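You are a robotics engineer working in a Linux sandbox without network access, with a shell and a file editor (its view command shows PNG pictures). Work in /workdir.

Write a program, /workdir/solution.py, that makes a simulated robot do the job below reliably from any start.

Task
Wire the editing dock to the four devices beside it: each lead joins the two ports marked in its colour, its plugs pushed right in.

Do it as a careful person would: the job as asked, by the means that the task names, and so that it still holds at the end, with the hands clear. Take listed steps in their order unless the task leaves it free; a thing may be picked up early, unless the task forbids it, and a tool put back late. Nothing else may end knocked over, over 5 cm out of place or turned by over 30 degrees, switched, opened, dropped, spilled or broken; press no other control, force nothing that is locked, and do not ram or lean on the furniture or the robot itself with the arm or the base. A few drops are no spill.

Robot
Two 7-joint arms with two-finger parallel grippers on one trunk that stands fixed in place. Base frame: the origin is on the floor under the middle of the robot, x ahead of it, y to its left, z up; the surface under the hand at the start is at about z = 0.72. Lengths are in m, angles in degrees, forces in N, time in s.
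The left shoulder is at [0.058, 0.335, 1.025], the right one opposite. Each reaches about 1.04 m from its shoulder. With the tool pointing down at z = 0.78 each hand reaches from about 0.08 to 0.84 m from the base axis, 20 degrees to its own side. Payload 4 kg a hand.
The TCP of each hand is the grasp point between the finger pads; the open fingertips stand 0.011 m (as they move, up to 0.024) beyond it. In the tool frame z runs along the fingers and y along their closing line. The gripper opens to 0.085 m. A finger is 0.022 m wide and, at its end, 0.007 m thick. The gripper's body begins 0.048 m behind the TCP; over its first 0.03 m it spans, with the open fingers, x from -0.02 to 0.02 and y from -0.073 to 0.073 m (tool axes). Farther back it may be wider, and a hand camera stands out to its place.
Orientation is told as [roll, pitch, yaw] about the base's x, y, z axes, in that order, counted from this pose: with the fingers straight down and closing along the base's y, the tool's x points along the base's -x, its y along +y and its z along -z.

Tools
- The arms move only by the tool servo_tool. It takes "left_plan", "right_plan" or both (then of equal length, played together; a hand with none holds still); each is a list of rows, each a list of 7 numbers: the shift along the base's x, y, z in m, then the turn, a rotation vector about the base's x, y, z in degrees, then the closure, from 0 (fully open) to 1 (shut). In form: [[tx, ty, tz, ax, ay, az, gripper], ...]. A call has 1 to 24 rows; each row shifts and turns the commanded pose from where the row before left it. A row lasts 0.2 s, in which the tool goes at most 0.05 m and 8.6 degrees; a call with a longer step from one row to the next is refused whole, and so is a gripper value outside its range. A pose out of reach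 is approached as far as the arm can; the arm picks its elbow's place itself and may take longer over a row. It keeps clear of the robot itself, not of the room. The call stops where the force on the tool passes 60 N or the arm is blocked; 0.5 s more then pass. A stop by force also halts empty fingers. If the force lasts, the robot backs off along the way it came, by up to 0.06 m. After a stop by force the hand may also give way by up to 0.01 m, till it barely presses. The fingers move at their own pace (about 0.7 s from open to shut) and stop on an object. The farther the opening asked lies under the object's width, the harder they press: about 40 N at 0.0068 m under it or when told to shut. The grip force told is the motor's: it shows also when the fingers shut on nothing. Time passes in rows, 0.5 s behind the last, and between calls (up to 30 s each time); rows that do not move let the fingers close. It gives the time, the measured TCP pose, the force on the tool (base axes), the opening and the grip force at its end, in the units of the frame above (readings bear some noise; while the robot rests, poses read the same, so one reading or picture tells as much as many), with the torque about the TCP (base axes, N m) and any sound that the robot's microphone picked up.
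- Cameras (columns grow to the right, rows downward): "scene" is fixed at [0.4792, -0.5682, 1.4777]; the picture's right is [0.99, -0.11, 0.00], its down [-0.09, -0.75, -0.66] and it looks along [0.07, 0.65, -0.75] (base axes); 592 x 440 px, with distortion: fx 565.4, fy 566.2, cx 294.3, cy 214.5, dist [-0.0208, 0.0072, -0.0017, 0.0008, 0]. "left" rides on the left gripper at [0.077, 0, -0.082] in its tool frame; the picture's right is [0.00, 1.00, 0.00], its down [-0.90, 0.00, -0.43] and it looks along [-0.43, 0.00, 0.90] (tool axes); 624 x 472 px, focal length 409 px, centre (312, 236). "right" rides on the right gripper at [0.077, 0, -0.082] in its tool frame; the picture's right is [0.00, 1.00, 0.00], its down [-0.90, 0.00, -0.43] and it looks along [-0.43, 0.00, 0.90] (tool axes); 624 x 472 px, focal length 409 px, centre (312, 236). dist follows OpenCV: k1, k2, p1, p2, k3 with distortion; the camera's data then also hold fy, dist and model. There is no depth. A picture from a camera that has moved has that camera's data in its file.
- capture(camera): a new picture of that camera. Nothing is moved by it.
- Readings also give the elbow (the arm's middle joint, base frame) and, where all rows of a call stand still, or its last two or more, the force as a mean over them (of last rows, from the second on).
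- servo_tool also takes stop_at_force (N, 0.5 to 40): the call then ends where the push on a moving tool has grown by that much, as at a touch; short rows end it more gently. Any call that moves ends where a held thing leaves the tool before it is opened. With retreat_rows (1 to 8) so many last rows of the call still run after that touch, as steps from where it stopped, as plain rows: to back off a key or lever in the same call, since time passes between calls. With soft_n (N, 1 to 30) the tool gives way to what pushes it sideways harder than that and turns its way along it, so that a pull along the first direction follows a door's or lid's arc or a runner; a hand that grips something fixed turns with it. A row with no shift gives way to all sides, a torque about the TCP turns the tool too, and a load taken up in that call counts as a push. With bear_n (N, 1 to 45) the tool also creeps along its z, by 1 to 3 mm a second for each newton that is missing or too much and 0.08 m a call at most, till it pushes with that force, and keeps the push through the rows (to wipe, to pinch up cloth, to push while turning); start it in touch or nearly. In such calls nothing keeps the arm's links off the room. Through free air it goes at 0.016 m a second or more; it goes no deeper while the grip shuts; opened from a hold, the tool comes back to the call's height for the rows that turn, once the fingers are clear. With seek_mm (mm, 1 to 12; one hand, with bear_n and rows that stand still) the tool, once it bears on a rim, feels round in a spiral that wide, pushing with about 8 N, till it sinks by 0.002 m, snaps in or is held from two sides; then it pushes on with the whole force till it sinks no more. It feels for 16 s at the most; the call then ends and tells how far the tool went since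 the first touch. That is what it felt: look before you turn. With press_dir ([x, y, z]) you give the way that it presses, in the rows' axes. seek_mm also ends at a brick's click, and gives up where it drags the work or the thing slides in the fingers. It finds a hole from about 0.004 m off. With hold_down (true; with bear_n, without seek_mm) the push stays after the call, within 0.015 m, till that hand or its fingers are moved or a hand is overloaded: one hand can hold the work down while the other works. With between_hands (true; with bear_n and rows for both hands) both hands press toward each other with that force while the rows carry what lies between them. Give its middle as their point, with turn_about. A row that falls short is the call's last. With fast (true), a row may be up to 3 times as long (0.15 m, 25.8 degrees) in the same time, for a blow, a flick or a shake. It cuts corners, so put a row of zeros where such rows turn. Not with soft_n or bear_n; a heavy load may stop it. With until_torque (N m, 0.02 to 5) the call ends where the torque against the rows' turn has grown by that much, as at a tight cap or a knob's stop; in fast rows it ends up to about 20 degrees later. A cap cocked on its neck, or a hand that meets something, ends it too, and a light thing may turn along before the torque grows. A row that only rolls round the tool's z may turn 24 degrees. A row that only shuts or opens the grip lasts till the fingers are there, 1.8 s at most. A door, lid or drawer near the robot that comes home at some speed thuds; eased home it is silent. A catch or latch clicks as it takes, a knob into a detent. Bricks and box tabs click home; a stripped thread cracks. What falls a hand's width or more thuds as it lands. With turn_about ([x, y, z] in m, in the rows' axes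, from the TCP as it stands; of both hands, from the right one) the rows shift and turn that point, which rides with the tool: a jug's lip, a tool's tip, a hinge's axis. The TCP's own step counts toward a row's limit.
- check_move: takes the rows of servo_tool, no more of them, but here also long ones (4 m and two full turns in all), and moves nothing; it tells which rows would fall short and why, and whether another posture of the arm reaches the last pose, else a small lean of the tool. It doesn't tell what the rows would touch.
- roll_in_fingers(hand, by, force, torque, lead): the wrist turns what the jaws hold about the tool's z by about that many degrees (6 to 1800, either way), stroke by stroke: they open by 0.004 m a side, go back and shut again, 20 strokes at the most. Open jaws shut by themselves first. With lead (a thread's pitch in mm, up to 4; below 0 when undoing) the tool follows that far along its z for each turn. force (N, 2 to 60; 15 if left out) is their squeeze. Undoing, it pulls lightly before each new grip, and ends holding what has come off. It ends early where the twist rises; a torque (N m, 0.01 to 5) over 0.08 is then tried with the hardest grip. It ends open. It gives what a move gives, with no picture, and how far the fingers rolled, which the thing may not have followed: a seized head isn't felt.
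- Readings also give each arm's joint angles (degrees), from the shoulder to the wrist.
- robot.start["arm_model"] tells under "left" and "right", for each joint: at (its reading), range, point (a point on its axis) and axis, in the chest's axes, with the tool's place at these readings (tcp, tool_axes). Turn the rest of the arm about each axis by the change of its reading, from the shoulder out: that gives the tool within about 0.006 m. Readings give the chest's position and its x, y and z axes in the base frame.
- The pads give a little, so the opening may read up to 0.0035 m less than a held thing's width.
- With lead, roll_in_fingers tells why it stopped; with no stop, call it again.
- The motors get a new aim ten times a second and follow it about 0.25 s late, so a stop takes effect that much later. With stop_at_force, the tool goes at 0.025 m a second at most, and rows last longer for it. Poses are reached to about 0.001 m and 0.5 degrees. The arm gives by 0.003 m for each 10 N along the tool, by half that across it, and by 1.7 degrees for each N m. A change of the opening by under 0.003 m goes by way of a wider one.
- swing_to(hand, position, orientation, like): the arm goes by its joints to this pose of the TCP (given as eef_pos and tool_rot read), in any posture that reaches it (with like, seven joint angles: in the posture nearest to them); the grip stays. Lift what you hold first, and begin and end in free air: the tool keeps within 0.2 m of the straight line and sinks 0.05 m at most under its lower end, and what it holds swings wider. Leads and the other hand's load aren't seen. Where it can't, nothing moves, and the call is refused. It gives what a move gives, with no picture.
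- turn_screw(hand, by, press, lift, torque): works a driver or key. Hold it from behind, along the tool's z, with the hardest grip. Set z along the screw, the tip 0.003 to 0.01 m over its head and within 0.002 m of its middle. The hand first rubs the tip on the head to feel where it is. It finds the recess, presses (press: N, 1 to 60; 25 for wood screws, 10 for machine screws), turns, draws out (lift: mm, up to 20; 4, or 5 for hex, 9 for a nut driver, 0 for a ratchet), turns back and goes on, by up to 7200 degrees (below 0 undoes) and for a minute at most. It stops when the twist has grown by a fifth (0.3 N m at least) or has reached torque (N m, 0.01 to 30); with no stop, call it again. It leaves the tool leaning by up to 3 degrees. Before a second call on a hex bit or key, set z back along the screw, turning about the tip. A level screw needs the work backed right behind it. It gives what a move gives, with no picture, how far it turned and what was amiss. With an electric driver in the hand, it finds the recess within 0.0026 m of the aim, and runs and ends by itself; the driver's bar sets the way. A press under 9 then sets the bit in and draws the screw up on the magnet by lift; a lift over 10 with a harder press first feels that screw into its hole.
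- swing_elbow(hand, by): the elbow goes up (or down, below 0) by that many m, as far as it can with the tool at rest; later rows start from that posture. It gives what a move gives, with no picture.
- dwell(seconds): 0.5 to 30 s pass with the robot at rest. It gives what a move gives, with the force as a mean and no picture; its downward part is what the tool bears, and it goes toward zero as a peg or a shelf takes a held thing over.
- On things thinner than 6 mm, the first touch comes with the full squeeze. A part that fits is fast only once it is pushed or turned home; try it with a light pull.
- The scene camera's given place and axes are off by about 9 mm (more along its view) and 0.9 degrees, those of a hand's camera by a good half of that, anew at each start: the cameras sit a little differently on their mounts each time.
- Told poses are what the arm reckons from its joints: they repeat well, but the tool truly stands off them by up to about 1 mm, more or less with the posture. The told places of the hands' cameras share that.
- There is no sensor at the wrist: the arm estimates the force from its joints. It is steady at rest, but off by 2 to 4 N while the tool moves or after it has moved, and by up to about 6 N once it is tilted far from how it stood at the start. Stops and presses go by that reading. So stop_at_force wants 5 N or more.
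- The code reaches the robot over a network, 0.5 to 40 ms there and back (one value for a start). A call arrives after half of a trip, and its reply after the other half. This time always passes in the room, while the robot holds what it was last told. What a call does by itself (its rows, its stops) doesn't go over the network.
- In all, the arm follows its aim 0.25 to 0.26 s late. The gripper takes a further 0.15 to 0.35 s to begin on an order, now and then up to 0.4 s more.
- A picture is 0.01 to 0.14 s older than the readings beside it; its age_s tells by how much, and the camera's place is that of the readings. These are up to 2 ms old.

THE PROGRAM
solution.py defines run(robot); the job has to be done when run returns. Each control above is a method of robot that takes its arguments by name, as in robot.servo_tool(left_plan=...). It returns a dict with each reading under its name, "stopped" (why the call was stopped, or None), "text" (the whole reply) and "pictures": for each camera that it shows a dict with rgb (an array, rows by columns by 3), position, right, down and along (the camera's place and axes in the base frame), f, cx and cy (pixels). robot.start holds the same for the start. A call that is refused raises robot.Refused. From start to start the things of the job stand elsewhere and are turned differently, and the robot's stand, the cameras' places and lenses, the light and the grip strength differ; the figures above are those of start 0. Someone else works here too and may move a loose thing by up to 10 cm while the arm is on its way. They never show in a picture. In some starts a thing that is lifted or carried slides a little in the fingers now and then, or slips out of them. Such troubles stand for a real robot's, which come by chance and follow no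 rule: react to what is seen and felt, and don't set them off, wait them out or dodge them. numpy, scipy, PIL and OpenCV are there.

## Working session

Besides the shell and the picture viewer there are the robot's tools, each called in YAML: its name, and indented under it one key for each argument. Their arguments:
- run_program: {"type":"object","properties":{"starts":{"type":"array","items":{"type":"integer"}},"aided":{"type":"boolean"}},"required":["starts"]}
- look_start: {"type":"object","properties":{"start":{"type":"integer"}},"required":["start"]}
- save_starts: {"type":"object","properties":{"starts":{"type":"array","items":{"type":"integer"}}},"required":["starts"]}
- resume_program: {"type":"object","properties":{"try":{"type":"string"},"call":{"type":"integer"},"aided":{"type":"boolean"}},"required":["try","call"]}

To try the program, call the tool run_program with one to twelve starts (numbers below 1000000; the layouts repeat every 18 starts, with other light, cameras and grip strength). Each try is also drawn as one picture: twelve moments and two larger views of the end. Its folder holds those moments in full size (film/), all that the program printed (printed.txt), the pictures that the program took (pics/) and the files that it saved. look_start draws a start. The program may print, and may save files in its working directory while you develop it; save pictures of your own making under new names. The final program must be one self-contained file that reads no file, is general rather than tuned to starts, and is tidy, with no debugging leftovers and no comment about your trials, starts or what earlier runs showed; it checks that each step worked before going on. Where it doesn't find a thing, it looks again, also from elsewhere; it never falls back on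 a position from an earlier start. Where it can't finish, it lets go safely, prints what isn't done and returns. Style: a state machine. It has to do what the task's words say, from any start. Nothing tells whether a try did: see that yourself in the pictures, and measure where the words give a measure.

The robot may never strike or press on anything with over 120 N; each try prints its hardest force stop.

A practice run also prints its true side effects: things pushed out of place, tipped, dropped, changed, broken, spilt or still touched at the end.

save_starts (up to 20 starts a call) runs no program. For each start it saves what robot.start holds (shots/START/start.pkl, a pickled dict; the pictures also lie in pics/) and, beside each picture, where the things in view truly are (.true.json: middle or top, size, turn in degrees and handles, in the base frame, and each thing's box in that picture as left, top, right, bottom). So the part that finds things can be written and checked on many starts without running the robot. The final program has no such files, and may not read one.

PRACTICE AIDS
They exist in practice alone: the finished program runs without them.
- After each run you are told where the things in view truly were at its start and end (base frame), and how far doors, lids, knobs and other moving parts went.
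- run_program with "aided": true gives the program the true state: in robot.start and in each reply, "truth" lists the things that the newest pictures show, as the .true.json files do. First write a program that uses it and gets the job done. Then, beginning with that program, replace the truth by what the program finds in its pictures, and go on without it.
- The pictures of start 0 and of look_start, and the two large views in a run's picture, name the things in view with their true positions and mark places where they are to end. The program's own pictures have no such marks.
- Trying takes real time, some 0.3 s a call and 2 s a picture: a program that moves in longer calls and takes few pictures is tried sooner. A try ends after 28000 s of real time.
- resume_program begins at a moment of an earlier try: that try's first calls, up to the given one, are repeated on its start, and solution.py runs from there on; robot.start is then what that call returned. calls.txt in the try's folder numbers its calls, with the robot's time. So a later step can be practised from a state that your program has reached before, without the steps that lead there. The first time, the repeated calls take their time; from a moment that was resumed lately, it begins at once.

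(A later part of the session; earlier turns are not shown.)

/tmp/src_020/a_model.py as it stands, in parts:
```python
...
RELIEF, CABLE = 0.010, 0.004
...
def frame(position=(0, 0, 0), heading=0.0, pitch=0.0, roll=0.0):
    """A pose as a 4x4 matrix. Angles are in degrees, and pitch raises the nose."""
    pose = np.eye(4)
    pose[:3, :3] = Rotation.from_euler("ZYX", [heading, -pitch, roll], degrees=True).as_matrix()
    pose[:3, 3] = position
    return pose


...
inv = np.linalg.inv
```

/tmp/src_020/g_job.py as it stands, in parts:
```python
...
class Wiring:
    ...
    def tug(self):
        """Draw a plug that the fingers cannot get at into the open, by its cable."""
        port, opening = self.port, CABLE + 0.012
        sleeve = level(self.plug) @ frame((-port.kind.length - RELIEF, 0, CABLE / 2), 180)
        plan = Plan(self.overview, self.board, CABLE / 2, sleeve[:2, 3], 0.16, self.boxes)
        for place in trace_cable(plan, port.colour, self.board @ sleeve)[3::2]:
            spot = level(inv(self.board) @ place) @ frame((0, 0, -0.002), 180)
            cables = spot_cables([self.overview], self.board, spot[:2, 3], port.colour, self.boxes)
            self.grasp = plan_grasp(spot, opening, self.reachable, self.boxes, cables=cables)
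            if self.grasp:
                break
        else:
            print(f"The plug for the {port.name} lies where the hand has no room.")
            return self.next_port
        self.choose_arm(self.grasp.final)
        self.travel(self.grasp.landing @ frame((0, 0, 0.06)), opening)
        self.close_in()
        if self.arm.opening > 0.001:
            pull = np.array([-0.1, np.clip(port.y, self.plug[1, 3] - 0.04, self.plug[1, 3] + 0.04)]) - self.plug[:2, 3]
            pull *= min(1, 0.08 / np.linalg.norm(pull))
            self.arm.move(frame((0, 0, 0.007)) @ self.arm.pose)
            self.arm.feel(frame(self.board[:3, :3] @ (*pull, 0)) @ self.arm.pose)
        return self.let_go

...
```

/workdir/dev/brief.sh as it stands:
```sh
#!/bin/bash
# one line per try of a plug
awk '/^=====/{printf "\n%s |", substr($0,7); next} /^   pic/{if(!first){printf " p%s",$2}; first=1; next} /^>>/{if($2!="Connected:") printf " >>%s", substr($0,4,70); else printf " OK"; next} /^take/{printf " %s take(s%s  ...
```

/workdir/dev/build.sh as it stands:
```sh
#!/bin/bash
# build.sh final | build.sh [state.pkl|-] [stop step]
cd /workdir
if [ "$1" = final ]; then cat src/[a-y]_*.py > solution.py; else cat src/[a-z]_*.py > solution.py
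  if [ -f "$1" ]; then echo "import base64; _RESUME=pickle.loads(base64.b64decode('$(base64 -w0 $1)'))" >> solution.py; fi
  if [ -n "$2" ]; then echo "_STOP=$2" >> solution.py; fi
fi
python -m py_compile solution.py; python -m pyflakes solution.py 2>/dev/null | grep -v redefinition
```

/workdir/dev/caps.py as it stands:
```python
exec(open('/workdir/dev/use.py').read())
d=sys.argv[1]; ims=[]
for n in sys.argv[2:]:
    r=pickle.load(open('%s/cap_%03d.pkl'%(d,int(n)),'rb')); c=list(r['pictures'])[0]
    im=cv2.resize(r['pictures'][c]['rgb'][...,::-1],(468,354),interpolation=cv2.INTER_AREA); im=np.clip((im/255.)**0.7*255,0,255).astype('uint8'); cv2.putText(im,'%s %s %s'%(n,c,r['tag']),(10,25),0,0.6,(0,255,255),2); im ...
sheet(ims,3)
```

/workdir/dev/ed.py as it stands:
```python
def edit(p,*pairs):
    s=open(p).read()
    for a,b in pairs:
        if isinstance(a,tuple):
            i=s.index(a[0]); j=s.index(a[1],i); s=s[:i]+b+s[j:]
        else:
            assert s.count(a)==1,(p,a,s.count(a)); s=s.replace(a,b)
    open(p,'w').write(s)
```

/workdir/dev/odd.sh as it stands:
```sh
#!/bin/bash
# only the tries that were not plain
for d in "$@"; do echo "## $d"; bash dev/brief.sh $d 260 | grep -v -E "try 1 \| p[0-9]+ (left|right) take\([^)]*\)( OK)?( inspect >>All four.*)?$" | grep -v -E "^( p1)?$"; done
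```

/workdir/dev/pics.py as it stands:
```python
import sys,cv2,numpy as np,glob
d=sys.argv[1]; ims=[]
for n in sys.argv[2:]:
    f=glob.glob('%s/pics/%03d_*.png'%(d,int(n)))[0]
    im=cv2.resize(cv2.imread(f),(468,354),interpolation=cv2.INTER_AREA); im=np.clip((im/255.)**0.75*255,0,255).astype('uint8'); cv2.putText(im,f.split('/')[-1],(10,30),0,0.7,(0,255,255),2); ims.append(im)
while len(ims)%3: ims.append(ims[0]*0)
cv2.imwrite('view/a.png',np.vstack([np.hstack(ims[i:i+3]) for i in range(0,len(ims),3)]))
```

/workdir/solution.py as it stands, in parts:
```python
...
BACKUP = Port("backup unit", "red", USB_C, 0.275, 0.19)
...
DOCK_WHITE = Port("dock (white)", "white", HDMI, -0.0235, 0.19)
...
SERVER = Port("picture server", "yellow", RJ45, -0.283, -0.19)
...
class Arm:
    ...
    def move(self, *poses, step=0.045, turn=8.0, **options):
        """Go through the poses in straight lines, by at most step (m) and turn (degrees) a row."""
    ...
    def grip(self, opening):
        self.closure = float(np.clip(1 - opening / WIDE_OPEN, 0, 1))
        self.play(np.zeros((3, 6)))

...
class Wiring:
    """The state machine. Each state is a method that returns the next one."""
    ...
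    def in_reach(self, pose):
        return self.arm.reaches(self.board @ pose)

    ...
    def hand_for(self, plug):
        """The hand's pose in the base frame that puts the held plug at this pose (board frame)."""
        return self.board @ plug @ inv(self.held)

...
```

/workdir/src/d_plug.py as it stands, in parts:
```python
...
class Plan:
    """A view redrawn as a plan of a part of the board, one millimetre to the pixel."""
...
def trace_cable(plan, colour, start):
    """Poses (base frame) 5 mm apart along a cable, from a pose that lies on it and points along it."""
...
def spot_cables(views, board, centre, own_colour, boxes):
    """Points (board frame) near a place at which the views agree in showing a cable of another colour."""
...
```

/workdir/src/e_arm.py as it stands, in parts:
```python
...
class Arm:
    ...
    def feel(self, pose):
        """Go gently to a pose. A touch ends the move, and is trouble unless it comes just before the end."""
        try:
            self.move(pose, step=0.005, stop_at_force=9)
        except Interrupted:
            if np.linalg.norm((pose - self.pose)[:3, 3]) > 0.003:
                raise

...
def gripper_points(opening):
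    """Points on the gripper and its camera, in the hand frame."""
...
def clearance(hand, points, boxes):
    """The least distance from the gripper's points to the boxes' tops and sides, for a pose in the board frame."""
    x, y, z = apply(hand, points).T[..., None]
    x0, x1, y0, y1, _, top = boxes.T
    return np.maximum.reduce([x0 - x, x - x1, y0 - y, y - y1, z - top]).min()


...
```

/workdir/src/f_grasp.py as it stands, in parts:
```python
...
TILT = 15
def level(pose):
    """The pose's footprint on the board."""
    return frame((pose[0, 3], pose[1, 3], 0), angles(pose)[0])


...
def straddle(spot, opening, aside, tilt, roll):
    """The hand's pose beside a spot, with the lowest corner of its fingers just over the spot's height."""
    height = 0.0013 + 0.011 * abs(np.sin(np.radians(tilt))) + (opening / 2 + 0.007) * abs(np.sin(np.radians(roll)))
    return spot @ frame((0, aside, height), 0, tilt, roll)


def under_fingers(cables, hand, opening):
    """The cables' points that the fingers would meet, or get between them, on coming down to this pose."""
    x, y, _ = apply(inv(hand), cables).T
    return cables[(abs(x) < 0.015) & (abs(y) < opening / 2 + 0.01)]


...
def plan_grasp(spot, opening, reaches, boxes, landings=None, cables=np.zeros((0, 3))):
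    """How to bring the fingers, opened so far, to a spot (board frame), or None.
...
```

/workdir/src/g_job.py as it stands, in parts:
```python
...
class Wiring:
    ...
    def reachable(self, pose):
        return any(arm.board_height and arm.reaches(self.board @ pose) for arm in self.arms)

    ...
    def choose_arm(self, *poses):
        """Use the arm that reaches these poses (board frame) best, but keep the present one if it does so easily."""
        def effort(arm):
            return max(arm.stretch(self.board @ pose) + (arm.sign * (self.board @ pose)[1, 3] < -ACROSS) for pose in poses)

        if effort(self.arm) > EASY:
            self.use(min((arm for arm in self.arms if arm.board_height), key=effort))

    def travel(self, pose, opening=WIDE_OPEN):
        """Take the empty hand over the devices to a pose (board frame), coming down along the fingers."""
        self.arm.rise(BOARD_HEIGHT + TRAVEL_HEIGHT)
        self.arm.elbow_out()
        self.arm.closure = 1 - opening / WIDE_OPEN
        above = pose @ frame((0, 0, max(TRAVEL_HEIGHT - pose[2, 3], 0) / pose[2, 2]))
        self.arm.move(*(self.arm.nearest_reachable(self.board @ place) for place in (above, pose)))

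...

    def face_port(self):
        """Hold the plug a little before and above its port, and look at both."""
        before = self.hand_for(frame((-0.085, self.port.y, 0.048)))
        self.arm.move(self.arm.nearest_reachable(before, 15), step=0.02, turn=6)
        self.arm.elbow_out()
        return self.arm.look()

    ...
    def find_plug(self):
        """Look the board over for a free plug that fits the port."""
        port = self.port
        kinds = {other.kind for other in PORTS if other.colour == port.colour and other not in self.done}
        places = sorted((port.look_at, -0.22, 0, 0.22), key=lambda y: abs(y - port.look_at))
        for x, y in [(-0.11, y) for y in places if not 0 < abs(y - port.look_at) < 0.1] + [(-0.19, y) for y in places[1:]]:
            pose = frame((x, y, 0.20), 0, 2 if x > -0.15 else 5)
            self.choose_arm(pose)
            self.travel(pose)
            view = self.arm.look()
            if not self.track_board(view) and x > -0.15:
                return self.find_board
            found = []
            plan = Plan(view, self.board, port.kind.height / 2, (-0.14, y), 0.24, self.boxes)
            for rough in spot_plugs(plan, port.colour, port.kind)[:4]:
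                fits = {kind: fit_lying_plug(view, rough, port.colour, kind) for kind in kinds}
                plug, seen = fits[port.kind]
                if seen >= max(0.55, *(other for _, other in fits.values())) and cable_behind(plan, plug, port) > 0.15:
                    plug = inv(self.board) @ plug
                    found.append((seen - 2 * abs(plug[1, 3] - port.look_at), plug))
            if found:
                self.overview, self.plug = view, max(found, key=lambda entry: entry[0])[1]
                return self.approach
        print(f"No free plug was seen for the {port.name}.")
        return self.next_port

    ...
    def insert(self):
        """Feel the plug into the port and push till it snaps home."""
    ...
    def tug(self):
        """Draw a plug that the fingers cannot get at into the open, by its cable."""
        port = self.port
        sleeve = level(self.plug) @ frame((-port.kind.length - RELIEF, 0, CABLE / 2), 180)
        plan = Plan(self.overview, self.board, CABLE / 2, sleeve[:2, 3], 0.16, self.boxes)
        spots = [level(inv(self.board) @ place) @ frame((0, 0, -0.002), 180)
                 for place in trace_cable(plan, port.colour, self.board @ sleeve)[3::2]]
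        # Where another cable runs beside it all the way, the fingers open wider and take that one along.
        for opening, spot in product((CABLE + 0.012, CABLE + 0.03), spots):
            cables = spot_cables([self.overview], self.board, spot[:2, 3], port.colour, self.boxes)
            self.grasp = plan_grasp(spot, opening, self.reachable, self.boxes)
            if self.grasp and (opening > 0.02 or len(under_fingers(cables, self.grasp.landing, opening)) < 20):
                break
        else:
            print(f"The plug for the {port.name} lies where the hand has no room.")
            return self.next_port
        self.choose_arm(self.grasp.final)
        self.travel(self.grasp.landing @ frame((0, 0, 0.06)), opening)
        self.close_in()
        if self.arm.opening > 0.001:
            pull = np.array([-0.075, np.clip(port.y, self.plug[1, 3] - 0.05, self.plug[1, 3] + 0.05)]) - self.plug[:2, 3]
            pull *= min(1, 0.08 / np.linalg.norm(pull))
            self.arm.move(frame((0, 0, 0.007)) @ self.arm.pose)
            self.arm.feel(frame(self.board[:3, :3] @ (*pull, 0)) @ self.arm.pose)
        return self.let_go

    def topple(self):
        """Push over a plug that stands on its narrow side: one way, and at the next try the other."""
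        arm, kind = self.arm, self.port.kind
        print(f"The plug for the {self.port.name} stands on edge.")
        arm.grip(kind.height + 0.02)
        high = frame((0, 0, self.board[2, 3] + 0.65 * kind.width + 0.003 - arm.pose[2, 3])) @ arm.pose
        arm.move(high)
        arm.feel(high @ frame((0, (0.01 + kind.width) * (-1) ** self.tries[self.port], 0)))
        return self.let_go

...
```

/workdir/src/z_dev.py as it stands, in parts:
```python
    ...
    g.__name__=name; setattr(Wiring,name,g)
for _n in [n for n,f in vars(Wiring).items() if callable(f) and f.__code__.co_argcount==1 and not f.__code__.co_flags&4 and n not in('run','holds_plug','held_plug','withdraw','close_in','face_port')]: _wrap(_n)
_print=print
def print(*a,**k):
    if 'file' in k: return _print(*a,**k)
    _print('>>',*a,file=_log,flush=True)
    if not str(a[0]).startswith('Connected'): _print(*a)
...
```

View /workdir/view/a.png

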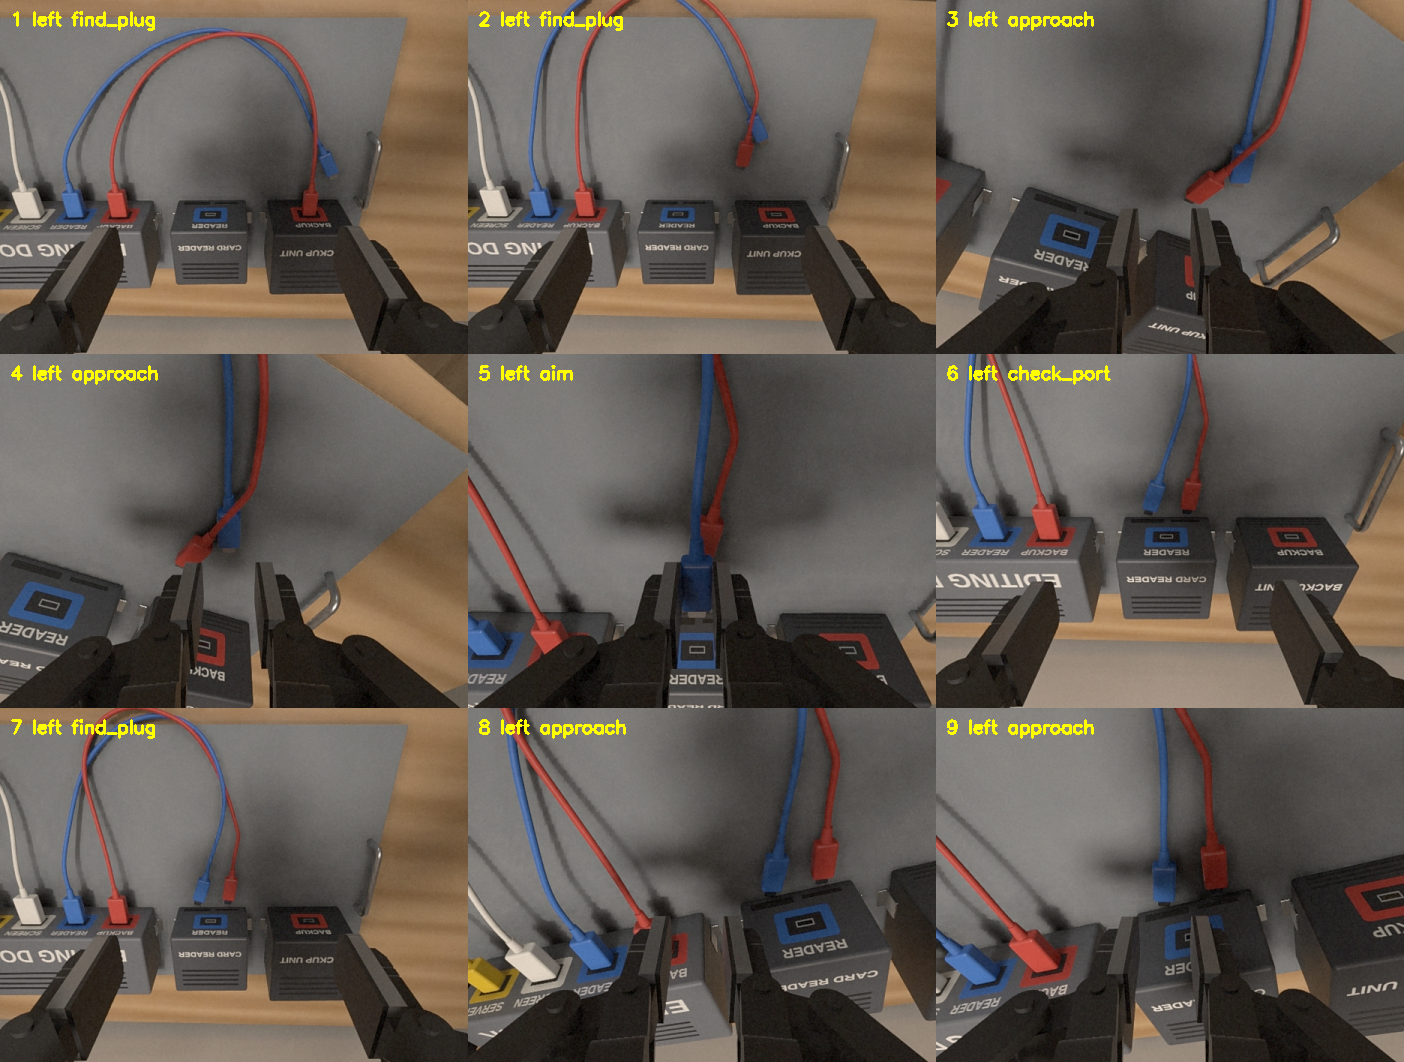

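```bash
cd /workdir; cat > /tmp/e.py <<'EOF'
import sys; sys.path.insert(0,'dev')
from ed import edit
edit('src/g_job.py',
(('        port = self.port\n        sleeve = level','        self.choose_arm(self.grasp.final)\n'),'''        port, opening = self.port, CABLE + 0.012
        for spot in self.along_cable():
            cables = spot_cables([self.overview], self.board, spot[:2, 3], port.colour, self.boxes)
            self.grasp = plan_grasp(spot, opening, self.reachable, self.boxes)
            if self.grasp and len(under_fingers(cables, self.grasp.landing, opening)) < 20:
                break
        else:
            return self.sweep
'''),
('''    def topple(self):''','''    def sweep(self):
        """Push a plug's cable sideways with open fingers, from under a connected lead, which springs back."""
        opening = 0.035
        for spot in self.along_cable()[5:]:
            start = straddle(spot, opening, 0, TILT, 0)
            end = start @ frame((0, np.copysign(0.06, spot[1, 1] * (self.port.y - spot[1, 3])), 0))
            if all(self.reachable(pose) and clearance(pose, gripper_points(opening), self.boxes) > 0.003 for pose in (start, end)):
                self.choose_arm(start, end)
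                self.travel(start @ frame((0, 0, 0.04)), opening)
                self.arm.feel(self.board @ start)
                self.arm.feel(frame((self.board @ (end - start))[:3, 3]) @ self.arm.pose)
                return self.let_go
        print(f"The plug for the {self.port.name} lies where the hand has no room.")
        return self.next_port

    def topple(self):'''),
('''    def face_port(self):''','''    def along_cable(self):
        """Grasp spots 10 mm apart on the cable behind the free plug."""
        sleeve = level(self.plug) @ frame((-self.port.kind.length - RELIEF, 0, CABLE / 2), 180)
        plan = Plan(self.overview, self.board, CABLE / 2, sleeve[:2, 3], 0.16, self.boxes)
        return [level(inv(self.board) @ place) @ frame((0, 0, -0.002), 180)
                for place in trace_cable(plan, self.port.colour, self.board @ sleeve)[3::2]]

    def face_port(self):'''),
)
edit('src/z_dev.py',("'face_port')","'face_port','along_cable')"))
EOF
python /tmp/e.py; sed -i 's/|drag|pinch|push)/|tug|sweep|topple)/' dev/brief.sh; bash dev/build.sh runs/034_start5010/state_396.pkl
```

```text
(no output)
```

resume_program:
  try: "034_start5010"
  call: 396

```text
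start 5010: the program ran to its end; ended at 695 s after 115 calls; force stops 0; side effects: none; picture: runs/037_start5010/film.png
truly, at the start (base frame, m): red lead middle [0.627, -0.002, 0.733]; red plug middle [0.636, -0.223, 0.736], turned -178.0 degrees; red plug middle [0.618, 0.216, 0.735], turned 2.0 degrees; blue lead middle [0.555, -0.005, 0.733]; blue plug middle [0.564, -0.226, 0.736], turned -178.0 degrees; blue plug middle [0.547, 0.213, 0.735], turned 2.0 degrees; white lead middle [0.666, -0.062, 0.734]; white plug middle [0.657, 0.156, 0.736], turned 2.0 degrees; white plug middle [0.674, -0.28, 0.736], turned -178.0 degrees; yellow lead middle [0.594, -0.065, 0.734]; yellow plug middle [0.585, 0.158, 0.737], turned 2.0 degrees; yellow plug middle [0.602, -0.287, 0.737], turned -178.0 degrees; dock board middle [0.67, -0.032, 0.788], turned -88.0 degrees
truly, at the end (base frame, m): red lead middle [0.579, 0.138, 0.746]; red plug middle [0.692, 0.04, 0.763], turned -89.0 degrees; red plug middle [0.683, 0.243, 0.762], turned -87.0 degrees; blue lead middle [0.579, 0.074, 0.747]; blue plug middle [0.694, -0.007, 0.762], turned -87.0 degrees; blue plug middle [0.687, 0.138, 0.763], turned -90.0 degrees; white lead middle [0.585, -0.128, 0.746]; white plug middle [0.695, -0.054, 0.763], turned -88.0 degrees; white plug middle [0.701, -0.202, 0.763], turned -88.0 degrees; yellow lead middle [0.596, -0.206, 0.747]; yellow plug middle [0.701, -0.101, 0.763], turned -88.0 degrees; yellow plug middle [0.709, -0.313, 0.763], turned -88.0 degrees
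The plug has come loose from the backup unit.
All four leads are connected.
```

```bash
cd /workdir; grep -v -E "^   (pic|board|fit)" runs/037_start5010/log.txt | cut -c1-170 | head -40; python dev/caps.py runs/037_start5010 1 2 3 4 5 6; bash dev/build.sh runs/034_start5014/state_433.pkl
```

```text
next_port right t=530 c=396 
===== card reader try 1
find_plug right t=530 c=396 
approach left t=536 c=400 
tug left t=536 c=400 
sweep left t=536 c=400 
let_go left t=546 c=403 w 0.0351 at [-94.6 204.4   2.4] [30.8 14.9 -0.1]
next_port left t=549 c=405 
===== card reader try 2
find_plug left t=549 c=405 
approach left t=552 c=408 
tug left t=552 c=408 
let_go left t=565 c=415 w 0.0028 at [-172.2  176.     9.1] [43.1 15.  -0.3]
   call 417 left F [1.2 1.9 1.8] w 0.0148  ['heard: pop']
next_port left t=568 c=417 
===== card reader try 3
find_plug left t=568 c=417 
approach left t=571 c=420 
take left t=577 c=426 slide 35 aside 0 tilt 15 roll 0 [ -62  -66 -109]
carry left t=588 c=434 w 0.0140 held [17.7 -0.  -7.2] [  0.  -16.6   0.2] dev [35.1  0.3 -6.4] [-0.1 -0.1  0.1]
aim left t=589 c=435  [ -61  -66 -102]
insert left t=592 c=438 w 0.0140 held [18.3  0.1 -7.4] [  0.2 -16.4   0.7] [-66 -62 -83]
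   call 441 left F [1.4 1.2 0. ] w 0.0144 stopped in row 3 (left hand): it sank and bears again, or is held from two sides; the commanded pose is now the measured one ['t
release left t=609 c=441 plug at [2.1 1.8 0.9] [-0.5  2.1 -1.7] stretch 0.554
>> Connected: card reader.
next_port left t=615 c=447 
inspect left t=615 c=447 
>> The plug has come loose from the backup unit.
next_port right t=630 c=460 
check_port right t=630 c=460 
===== backup unit try 3
find_plug left t=635 c=464 
approach left t=638 c=468 
take left t=644 c=474 slide 0 aside -0 tilt 15 roll 0 [-65 -64 -81]
carry left t=649 c=478 w 0.0140 held [17.4 -0.  -4. ] [  0.  -16.7   0.2] dev [ 0.1  0.5 -0.1] [-0.   0.1  0. ]
aim left t=650 c=479  [-63 -62 -80]
insert left t=658 c=488 w 0.0140 held [17.8  0.3 -4.1] [  0.3 -16.4   0.2] [-66 -57 -77]
   call 491 left F [-0.8  2.6 -1.1] w 0.014 stopped in row 3 (left hand): it sank and bears again, or is held from two sides; the commanded pose is now the measured one [
release left t=672 c=491 plug at [-0.9  0.   0.1] [0.7 2.  0.1] stretch 0.526
>> Connected: backup unit.
```

View /workdir/view/a.png

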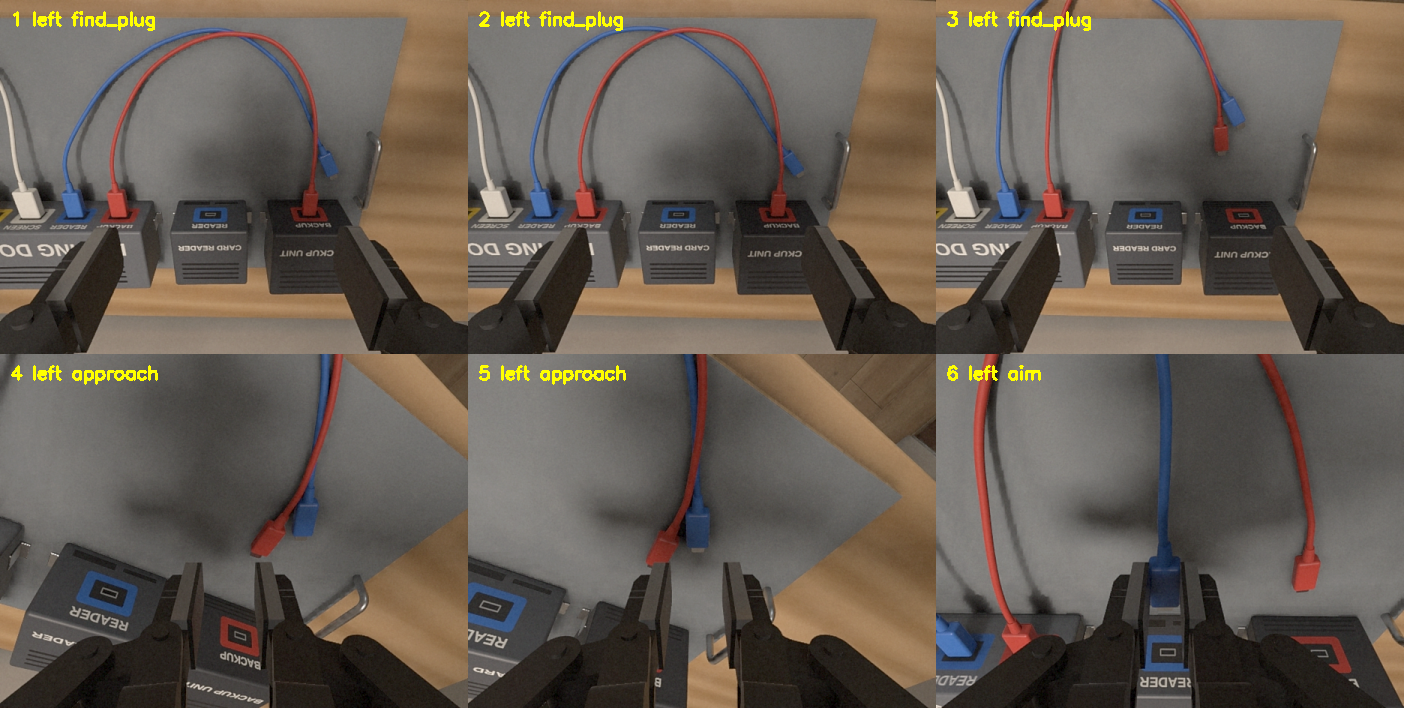

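```bash
cd /workdir; cat > /tmp/e.py <<'EOF'
import sys; sys.path.insert(0,'dev')
from ed import edit
edit('src/g_job.py',
('''            pull *= min(1, 0.08 / np.linalg.norm(pull))
''','''            pull[0] = max(pull[0], min(-0.14 - spot[0, 3], 0))
            pull *= 0.08 / max(np.linalg.norm(pull), 0.08)
'''))
EOF
python /tmp/e.py; bash dev/build.sh runs/034_start5010/state_396.pkl
```

```text
(no output)
```

resume_program:
  try: "034_start5010"
  call: 396

```text
start 5010: the program ran to its end; ended at 619 s after 62 calls; force stops 0; side effects: none; picture: runs/038_start5010/film.png
truly, at the start (base frame, m): red lead middle [0.627, -0.002, 0.733]; red plug middle [0.636, -0.223, 0.736], turned -178.0 degrees; red plug middle [0.618, 0.216, 0.735], turned 2.0 degrees; blue lead middle [0.555, -0.005, 0.733]; blue plug middle [0.564, -0.226, 0.736], turned -178.0 degrees; blue plug middle [0.547, 0.213, 0.735], turned 2.0 degrees; white lead middle [0.666, -0.062, 0.734]; white plug middle [0.657, 0.156, 0.736], turned 2.0 degrees; white plug middle [0.674, -0.28, 0.736], turned -178.0 degrees; yellow lead middle [0.594, -0.065, 0.734]; yellow plug middle [0.585, 0.158, 0.737], turned 2.0 degrees; yellow plug middle [0.602, -0.287, 0.737], turned -178.0 degrees; dock board middle [0.67, -0.032, 0.788], turned -88.0 degrees
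truly, at the end (base frame, m): red lead middle [0.581, 0.142, 0.748]; red plug middle [0.692, 0.04, 0.762], turned -88.0 degrees; red plug middle [0.684, 0.244, 0.763], turned -88.0 degrees; blue lead middle [0.578, 0.065, 0.745]; blue plug middle [0.694, -0.007, 0.762], turned -87.0 degrees; blue plug middle [0.688, 0.137, 0.763], turned -88.0 degrees; white lead middle [0.585, -0.128, 0.746]; white plug middle [0.695, -0.054, 0.763], turned -88.0 degrees; white plug middle [0.701, -0.202, 0.763], turned -88.0 degrees; yellow lead middle [0.596, -0.206, 0.747]; yellow plug middle [0.701, -0.101, 0.763], turned -88.0 degrees; yellow plug middle [0.709, -0.313, 0.763], turned -88.0 degrees
All four leads are connected.
```

```bash
cd /workdir; bash dev/odd.sh runs/038_start5010; grep pop runs/038_start5010/log.txt; bash dev/build.sh runs/034_start5014/state_433.pkl
```

```text
## runs/038_start5010
card reader try 1 | p1 tug sweep
card reader try 2 | p2 tug
card reader try 3 | p3 left take(s-23 a0 t15 r-0) OK inspect >>All four leads are connected.
```

resume_program:
  try: "034_start5014"
  call: 433

```text
start 5014: the program ran to its end; ended at 832 s after 185 calls; force stops 0; side effects: none; picture: runs/039_start5014/film.png
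truly, at the start (base frame, m): red lead middle [0.634, 0.057, 0.733]; red plug middle [0.64, -0.164, 0.736], turned -178.0 degrees; red plug middle [0.629, 0.275, 0.735], turned 1.0 degrees; blue lead middle [0.562, 0.055, 0.733]; blue plug middle [0.568, -0.165, 0.736], turned -178.0 degrees; blue plug middle [0.557, 0.273, 0.735], turned 1.0 degrees; white lead middle [0.672, -0.003, 0.734]; white plug middle [0.666, 0.215, 0.736], turned 2.0 degrees; white plug middle [0.678, -0.222, 0.736], turned -179.0 degrees; yellow lead middle [0.6, -0.005, 0.734]; yellow plug middle [0.594, 0.217, 0.737], turned 2.0 degrees; yellow plug middle [0.606, -0.228, 0.737], turned -178.0 degrees; dock board middle [0.677, 0.027, 0.788], turned -89.0 degrees
truly, at the end (base frame, m): red lead middle [0.593, 0.207, 0.749]; red plug middle [0.702, 0.098, 0.763], turned -89.0 degrees; red plug middle [0.697, 0.303, 0.762], turned -89.0 degrees; blue lead middle [0.526, 0.18, 0.687]; blue plug middle [0.457, 0.182, 0.516], turned 177.0 degrees; blue plug middle [0.699, 0.196, 0.762], turned 91.0 degrees; white lead middle [0.592, -0.069, 0.747]; white plug middle [0.703, 0.005, 0.762], turned -89.0 degrees; white plug middle [0.706, -0.144, 0.763], turned -89.0 degrees; yellow lead middle [0.601, -0.146, 0.747]; yellow plug middle [0.708, -0.043, 0.763], turned -89.0 degrees; yellow plug middle [0.712, -0.255, 0.763], turned -89.0 degrees
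The plug for the dock (blue) stands on edge.
The plug for the dock (blue) has swung in the fingers.
The plug for the dock (blue) stands on edge.
No free plug was seen for the dock (blue).
No free plug was seen for the dock (blue).
No free plug was seen for the dock (blue).
Not done: no plug in the dock (blue).
```

```bash
cd /workdir; bash dev/odd.sh runs/039_start5014; grep -E "^(carry|topple|let_go|insert|set_down)" runs/039_start5014/log.txt | cut -c1-150; python dev/caps.py runs/039_start5014 2 5 7 8 10 12 13 15 16
```

```text
## runs/039_start5014
dock (blue) try 3 | p1 right take(s0 a0 t15 r0) topple >>The plug for the dock (blue) stands on edge.
dock (blue) try 4 | p5 right take(s0 a0 t15 r-0) >>The plug for the dock (blue) has swung in the fingers. set_down
dock (blue) try 5 | p9 right take(s0 a0 t15 r0) topple >>The plug for the dock (blue) stands on edge.
dock (blue) try 6 | p21 >>No free plug was seen for the dock (blue).
dock (blue) try 7 | p27 >>No free plug was seen for the dock (blue).
dock (blue) try 8 | p33 >>No free plug was seen for the dock (blue). inspect >>Not done: no plug in the dock (blue).
topple right t=599 c=449 
let_go right t=603 c=452 w 0.0300 at [-160.3  -31.1   13.6] [30.  15.1  0.5]
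carry right t=622 c=467 w 0.0186 held [17.  -0.  -3.6] [  0.  -16.8  -2.2] dev [ 0.6  0.7 -0.3] [-0.1  0.   0. ]
set_down right t=627 c=471 
let_go right t=629 c=472 w 0.0186 at [-177.   -10.9   13.3] [ -1.  -28.4   2.5]
topple right t=673 c=504 
let_go right t=677 c=507 w 0.0304 at [-195.8  -17.3   14. ] [47.6 15.1  0.1]
carry left t=701 c=525 w 0.0141 held [17.5  0.  -4.9] [  0.  -17.3   1. ] dev [-0.  -0.1  0.6] [ 0.3  0.  -0.2]
insert left t=707 c=529 w 0.0141 held [17.2  0.1 -4.8] [  0.3 -16.9   0.8] [-58 -51 -75]
```

View /workdir/view/a.png

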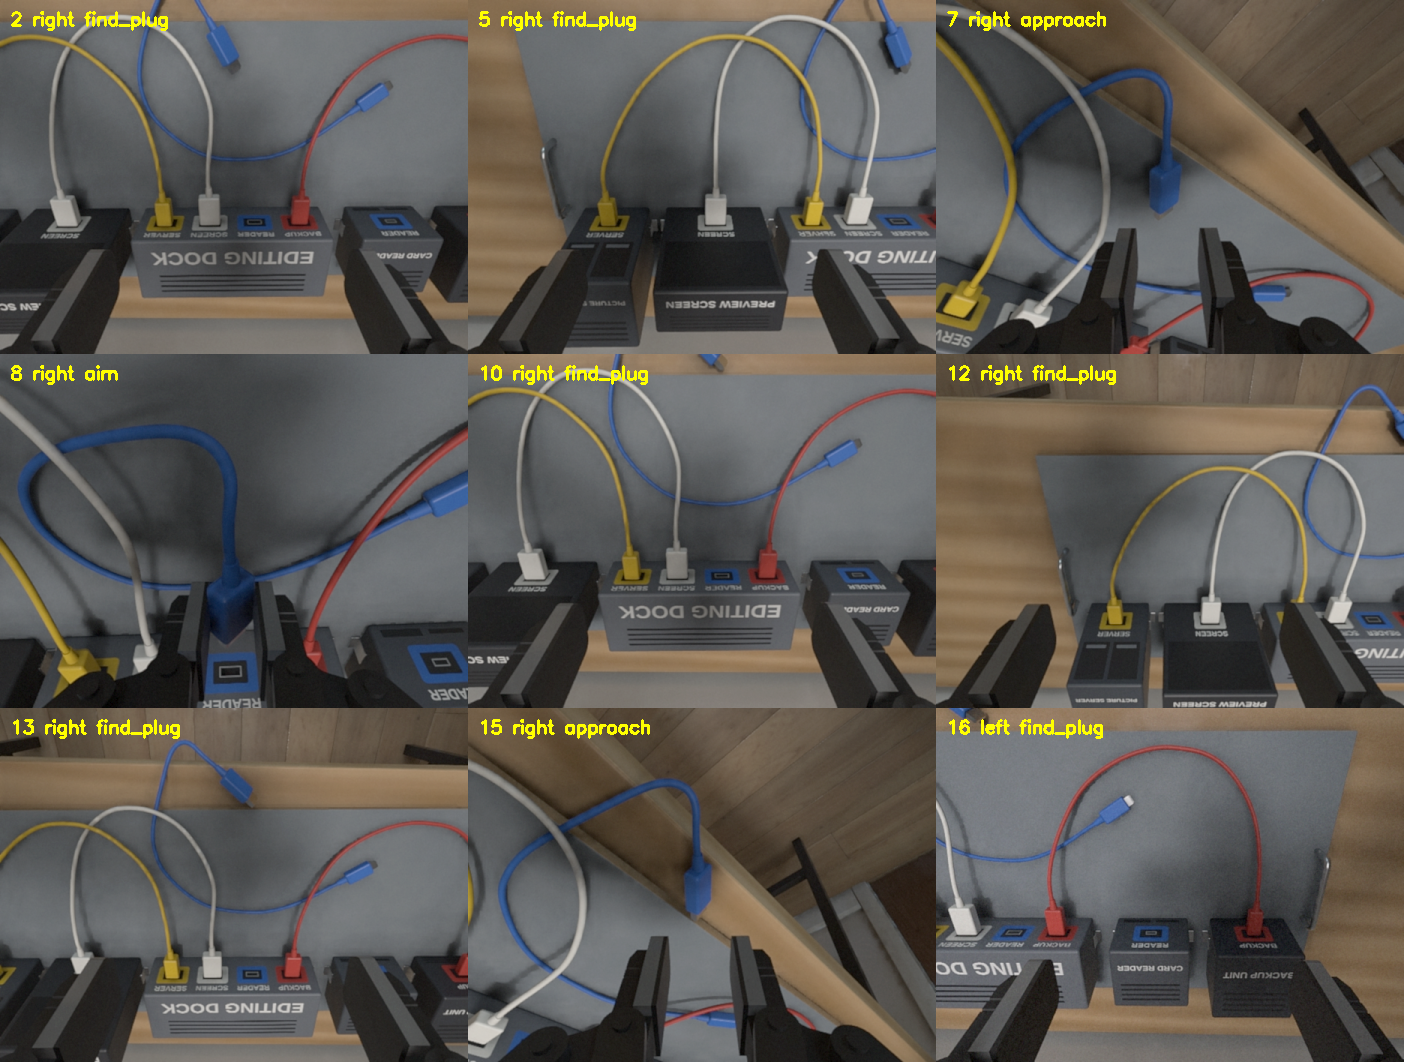

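```bash
cd /workdir; for d in runs/033_* runs/020_start3003 runs/020_start3010 runs/016_start27 runs/017_start29; do echo "# $d"; [ -f $d/log.txt ] && grep -A1 -E "missed the plug" $d/log.txt | grep let_go | cut -c1-100; done
```

```text
# runs/033_start5011
let_go right t=285 c=219 w 0.0238 at [-128.5 -170.5    5.5] [ -4.5 -20.    0.1]
# runs/033_start5012
let_go right t=316 c=245 w 0.0000 at [-135.  -173.5    6.9] [-6.7 14.8 -0.1]
# runs/033_start5015
let_go right t=300 c=242 w 0.0237 at [-130.5 -169.6   10.2] [-10.1 -19.9  -0.2]
let_go right t=348 c=283 w 0.0237 at [-128.2 -162.8    7.4] [-13.8  15.4  -0.4]
# runs/020_start3003
# runs/020_start3010
# runs/016_start27
let_go left t=445 c=275 
# runs/017_start29
let_go left t=381 c=255 
let_go left t=400 c=268 
let_go left t=419 c=280 
let_go left t=437 c=292 
let_go left t=458 c=306 
```

```bash
cd /workdir; cat runs/023_start5005/printed.txt | head -30; sed -n '176,215p' runs/023_start5005/calls.txt | cut -c1-110; ls runs/024_start5005/state_1*; python dev/pics.py runs/023_start5005 $(ls runs/023_start5005/pics/*.png | sed 's/.*\///' | awk -F_ '$1>177 && $1<260{print $1+0}' | head -9)
```

```text
Connected: dock (white).
Connected: preview screen.
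The plug for the picture server has slid in the fingers.
The fingers missed the plug for the picture server.
The fingers missed the plug for the picture server.
The fingers missed the plug for the picture server.
The fingers missed the plug for the dock (yellow).
Connected: backup unit.
Connected: dock (red).
Connected: dock (blue).
Connected: card reader.
The fingers missed the plug for the picture server.
Connected: dock (yellow).
The plug has come loose from the preview screen.
Connected: preview screen.
Not done: no plug in the picture server.
176 268.3 s dwell
177 268.3 s capture
178 270.1 s servo_tool
179 271.1 s dwell
180 271.1 s capture
181 272.9 s servo_tool
182 274.0 s servo_tool
183 274.9 s servo_tool
184 275.7 s servo_tool
185 293.0 s servo_tool
186 294.9 s servo_tool
187 296.6 s servo_tool
188 298.2 s servo_tool
189 299.2 s dwell
190 299.2 s capture
191 300.0 s servo_tool
192 301.3 s servo_tool
193 302.3 s dwell
194 302.3 s capture
195 304.8 s servo_tool
196 305.8 s dwell
197 305.8 s capture
198 307.0 s servo_tool
199 308.0 s dwell
200 308.0 s capture
201 309.0 s servo_tool
202 309.7 s servo_tool
203 311.8 s servo_tool
204 312.7 s servo_tool
205 314.2 s servo_tool
206 315.7 s servo_tool
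207 317.9 s servo_tool
208 320.4 s servo_tool
209 321.4 s dwell
210 321.4 s capture
211 322.2 s servo_tool
212 323.6 s servo_tool
213 324.6 s dwell
214 324.6 s capture
215 327.2 s servo_tool
runs/024_start5005/state_108.pkl
runs/024_start5005/state_121.pkl
runs/024_start5005/state_122.pkl
runs/024_start5005/state_139.pkl
runs/024_start5005/state_155.pkl
runs/024_start5005/state_157.pkl
runs/024_start5005/state_170.pkl
runs/024_start5005/state_187.pkl
runs/024_start5005/state_189.pkl
```

View /workdir/view/a.png

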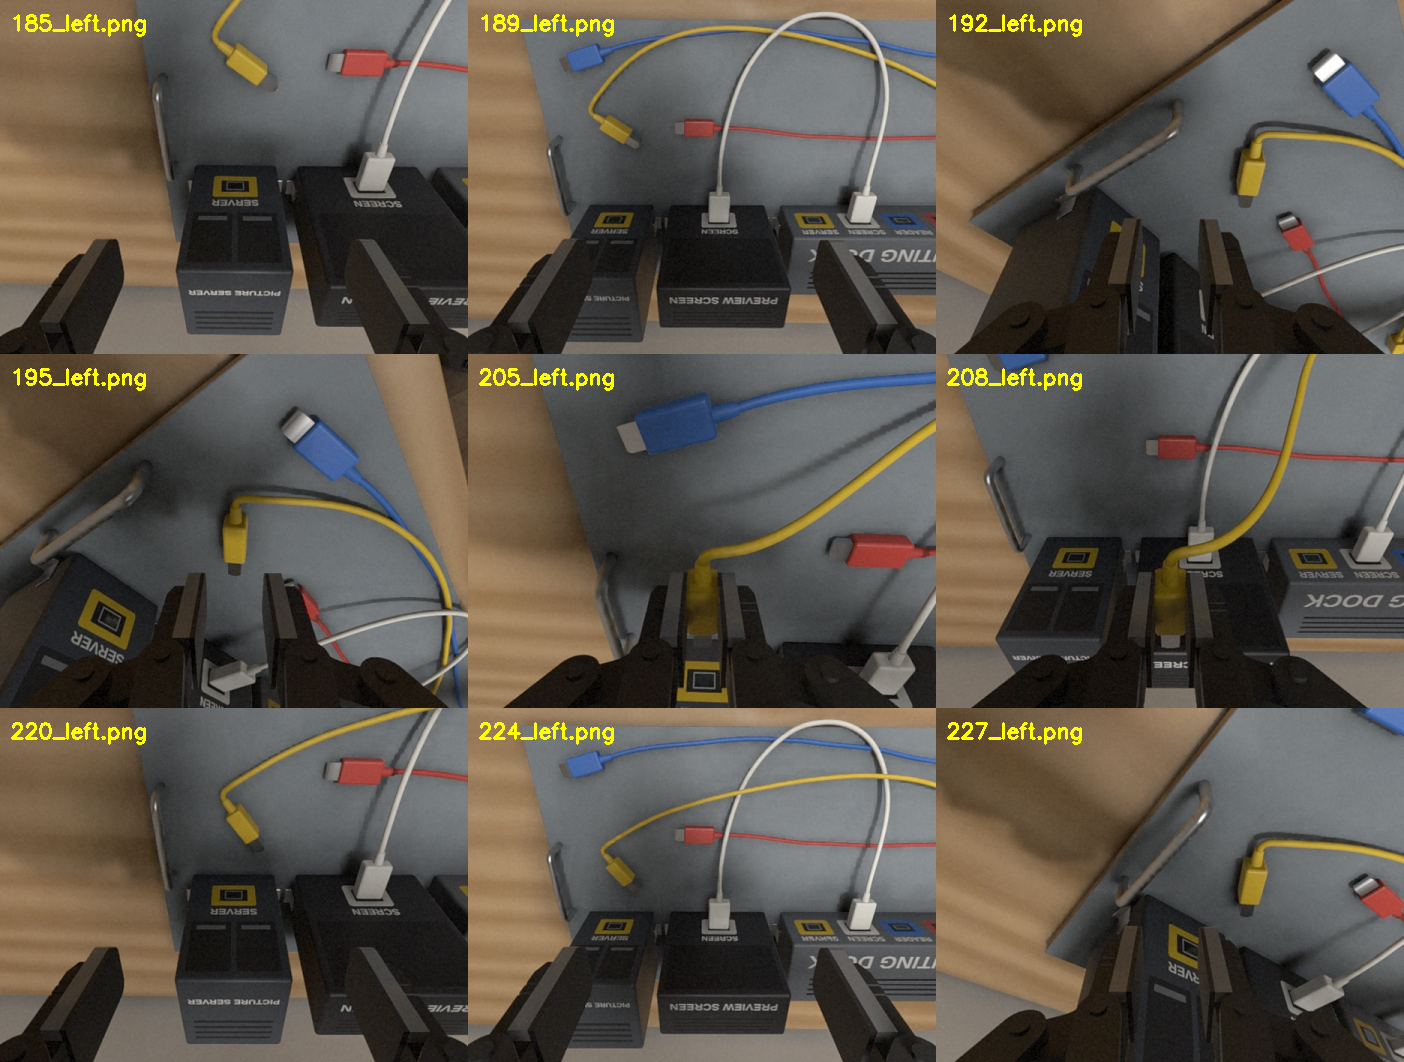

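```bash
cd /workdir; cat > dev/exp_edge.py <<'EOF'

# ---- experiment: plugs that are left standing on edge
_edged=set()
_aim=Wiring.aim
def _aim2(self):
    port=self.port
    if port in (DOCK_WHITE,SERVER,BACKUP) and port not in _edged:
        _edged.add(port); self.face_port()
        for roll in ((65,) if port is SERVER else (-65,) if port is BACKUP else (65,-65)):
            pose=frame((-0.13,port.y,0.028),0,0,roll)@inv(self.held)
            if self.in_reach(pose):
                print('INJECT edge',roll); self.arm.move(self.hand_for(frame((-0.13,port.y,0.04))),self.board@pose,step=0.02,turn=5)
                self.held=None; self.arm.grip(self.arm.opening+0.02); self.arm.move(self.arm.pose@frame((0,0,0.04)))
                self.arm.move(self.board@frame((-0.15,port.y,0.15),0,10),step=0.02,turn=5); return self.let_go
    return _aim(self)
_aim2.__name__='aim'
Wiring.aim=_aim2
EOF
bash dev/build.sh - 5; cat dev/exp_edge.py >> solution.py; python -m py_compile solution.py
```

```text
(no output)
```

run_program:
  starts: [5010,5011,5012]

```text
start 5010: the program ran to its end; ended at 456 s after 341 calls; force stops 0; side effects: none; picture: runs/040_start5010/film.png
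truly, at the start (base frame, m): red lead middle [0.627, -0.002, 0.733]; red plug middle [0.636, -0.223, 0.736], turned -178.0 degrees; red plug middle [0.618, 0.216, 0.735], turned 2.0 degrees; blue lead middle [0.555, -0.005, 0.733]; blue plug middle [0.564, -0.226, 0.736], turned -178.0 degrees; blue plug middle [0.547, 0.213, 0.735], turned 2.0 degrees; white lead middle [0.666, -0.062, 0.734]; white plug middle [0.657, 0.156, 0.736], turned 2.0 degrees; white plug middle [0.674, -0.28, 0.736], turned -178.0 degrees; yellow lead middle [0.594, -0.065, 0.734]; yellow plug middle [0.585, 0.158, 0.737], turned 2.0 degrees; yellow plug middle [0.602, -0.287, 0.737], turned -178.0 degrees; dock board middle [0.67, -0.032, 0.788], turned -88.0 degrees
truly, at the end (base frame, m): red lead middle [0.558, 0.194, 0.741]; red plug middle [0.612, 0.036, 0.736], turned -149.0 degrees; red plug middle [0.684, 0.244, 0.763], turned -88.0 degrees; blue lead middle [0.557, -0.118, 0.733]; blue plug middle [0.568, -0.338, 0.736], turned -174.0 degrees; blue plug middle [0.551, 0.1, 0.735], turned 4.0 degrees; white lead middle [0.585, -0.128, 0.746]; white plug middle [0.695, -0.054, 0.763], turned -88.0 degrees; white plug middle [0.701, -0.202, 0.762], turned -88.0 degrees; yellow lead middle [0.596, -0.208, 0.747]; yellow plug middle [0.701, -0.101, 0.763], turned -88.0 degrees; yellow plug middle [0.709, -0.313, 0.763], turned -88.0 degrees; dock board middle [0.67, -0.032, 0.788], turned -88.0 degrees
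INJECT edge -65
INJECT edge 65
INJECT edge -65

start 5011: the program ran to its end; ended at 568 s after 411 calls; force stops 0; side effects: none; picture: runs/040_start5011/film.png
truly, at the start (base frame, m): red lead middle [0.644, 0.059, 0.733]; red plug middle [0.635, -0.162, 0.736], turned 178.0 degrees; red plug middle [0.654, 0.277, 0.735], turned -2.0 degrees; blue lead middle [0.573, 0.062, 0.733]; blue plug middle [0.563, -0.159, 0.736], turned 178.0 degrees; blue plug middle [0.582, 0.28, 0.735], turned -2.0 degrees; white lead middle [0.678, -0.004, 0.734]; white plug middle [0.687, 0.215, 0.736], turned -2.0 degrees; white plug middle [0.669, -0.222, 0.736], turned 178.0 degrees; yellow lead middle [0.606, -0.001, 0.734]; yellow plug middle [0.615, 0.222, 0.737], turned -2.0 degrees; yellow plug middle [0.597, -0.223, 0.737], turned 178.0 degrees; dock board middle [0.685, 0.026, 0.788], turned -92.0 degrees
truly, at the end (base frame, m): red lead middle [0.607, 0.263, 0.739]; red plug middle [0.657, 0.103, 0.736], turned -164.0 degrees; red plug middle [0.721, 0.3, 0.762], turned -92.0 degrees; blue lead middle [0.569, -0.05, 0.733]; blue plug middle [0.558, -0.27, 0.736], turned 176.0 degrees; blue plug middle [0.571, 0.168, 0.735], turned 3.0 degrees; white lead middle [0.593, -0.061, 0.746]; white plug middle [0.708, 0.001, 0.763], turned -92.0 degrees; white plug middle [0.701, -0.147, 0.762], turned -92.0 degrees; yellow lead middle [0.579, -0.045, 0.737]; yellow plug middle [0.606, 0.172, 0.738], turned 61.0 degrees; yellow plug middle [0.62, -0.259, 0.738], turned -68.0 degrees; dock board middle [0.685, 0.026, 0.788], turned -92.0 degrees
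INJECT edge -65
INJECT edge 65
The plug for the picture server stands on edge.
The plug for the picture server stands on edge.
The plug for the dock (yellow) stands on edge.
The plug for the dock (yellow) stands on edge.
The plug for the dock (yellow) stands on edge.
The plug for the dock (yellow) stands on edge.
The plug for the dock (yellow) stands on edge.
INJECT edge -65

start 5012: the program ran to its end; ended at 490 s after 345 calls; force stops 0; side effects: none; picture: runs/040_start5012/film.png
truly, at the start (base frame, m): red lead middle [0.631, -0.015, 0.733]; red plug middle [0.636, -0.236, 0.736], turned -179.0 degrees; red plug middle [0.626, 0.203, 0.735], turned 1.0 degrees; blue lead middle [0.559, -0.017, 0.733]; blue plug middle [0.564, -0.237, 0.736], turned -179.0 degrees; blue plug middle [0.554, 0.201, 0.735], turned 1.0 degrees; white lead middle [0.668, -0.075, 0.734]; white plug middle [0.663, 0.143, 0.736], turned 1.0 degrees; white plug middle [0.673, -0.294, 0.736], turned -179.0 degrees; yellow lead middle [0.596, -0.077, 0.734]; yellow plug middle [0.591, 0.146, 0.737], turned 1.0 degrees; yellow plug middle [0.601, -0.299, 0.737], turned -179.0 degrees; dock board middle [0.674, -0.045, 0.788], turned -89.0 degrees
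truly, at the end (base frame, m): red lead middle [0.564, 0.181, 0.741]; red plug middle [0.619, 0.025, 0.736], turned -144.0 degrees; red plug middle [0.692, 0.23, 0.763], turned -89.0 degrees; blue lead middle [0.559, -0.128, 0.733]; blue plug middle [0.566, -0.349, 0.736], turned -177.0 degrees; blue plug middle [0.552, 0.09, 0.735], turned 7.0 degrees; white lead middle [0.586, -0.138, 0.745]; white plug middle [0.697, -0.068, 0.762], turned -89.0 degrees; white plug middle [0.7, -0.216, 0.763], turned -91.0 degrees; yellow lead middle [0.596, -0.221, 0.747]; yellow plug middle [0.703, -0.115, 0.763], turned -89.0 degrees; yellow plug middle [0.707, -0.328, 0.763], turned -89.0 degrees; dock board middle [0.674, -0.045, 0.788], turned -89.0 degrees
INJECT edge -65
The plug for the dock (white) has slid in the fingers.
aim: stopped in row 10 (right hand): the held thing left the tool; the commanded pose is now the measured one
INJECT edge -65
```

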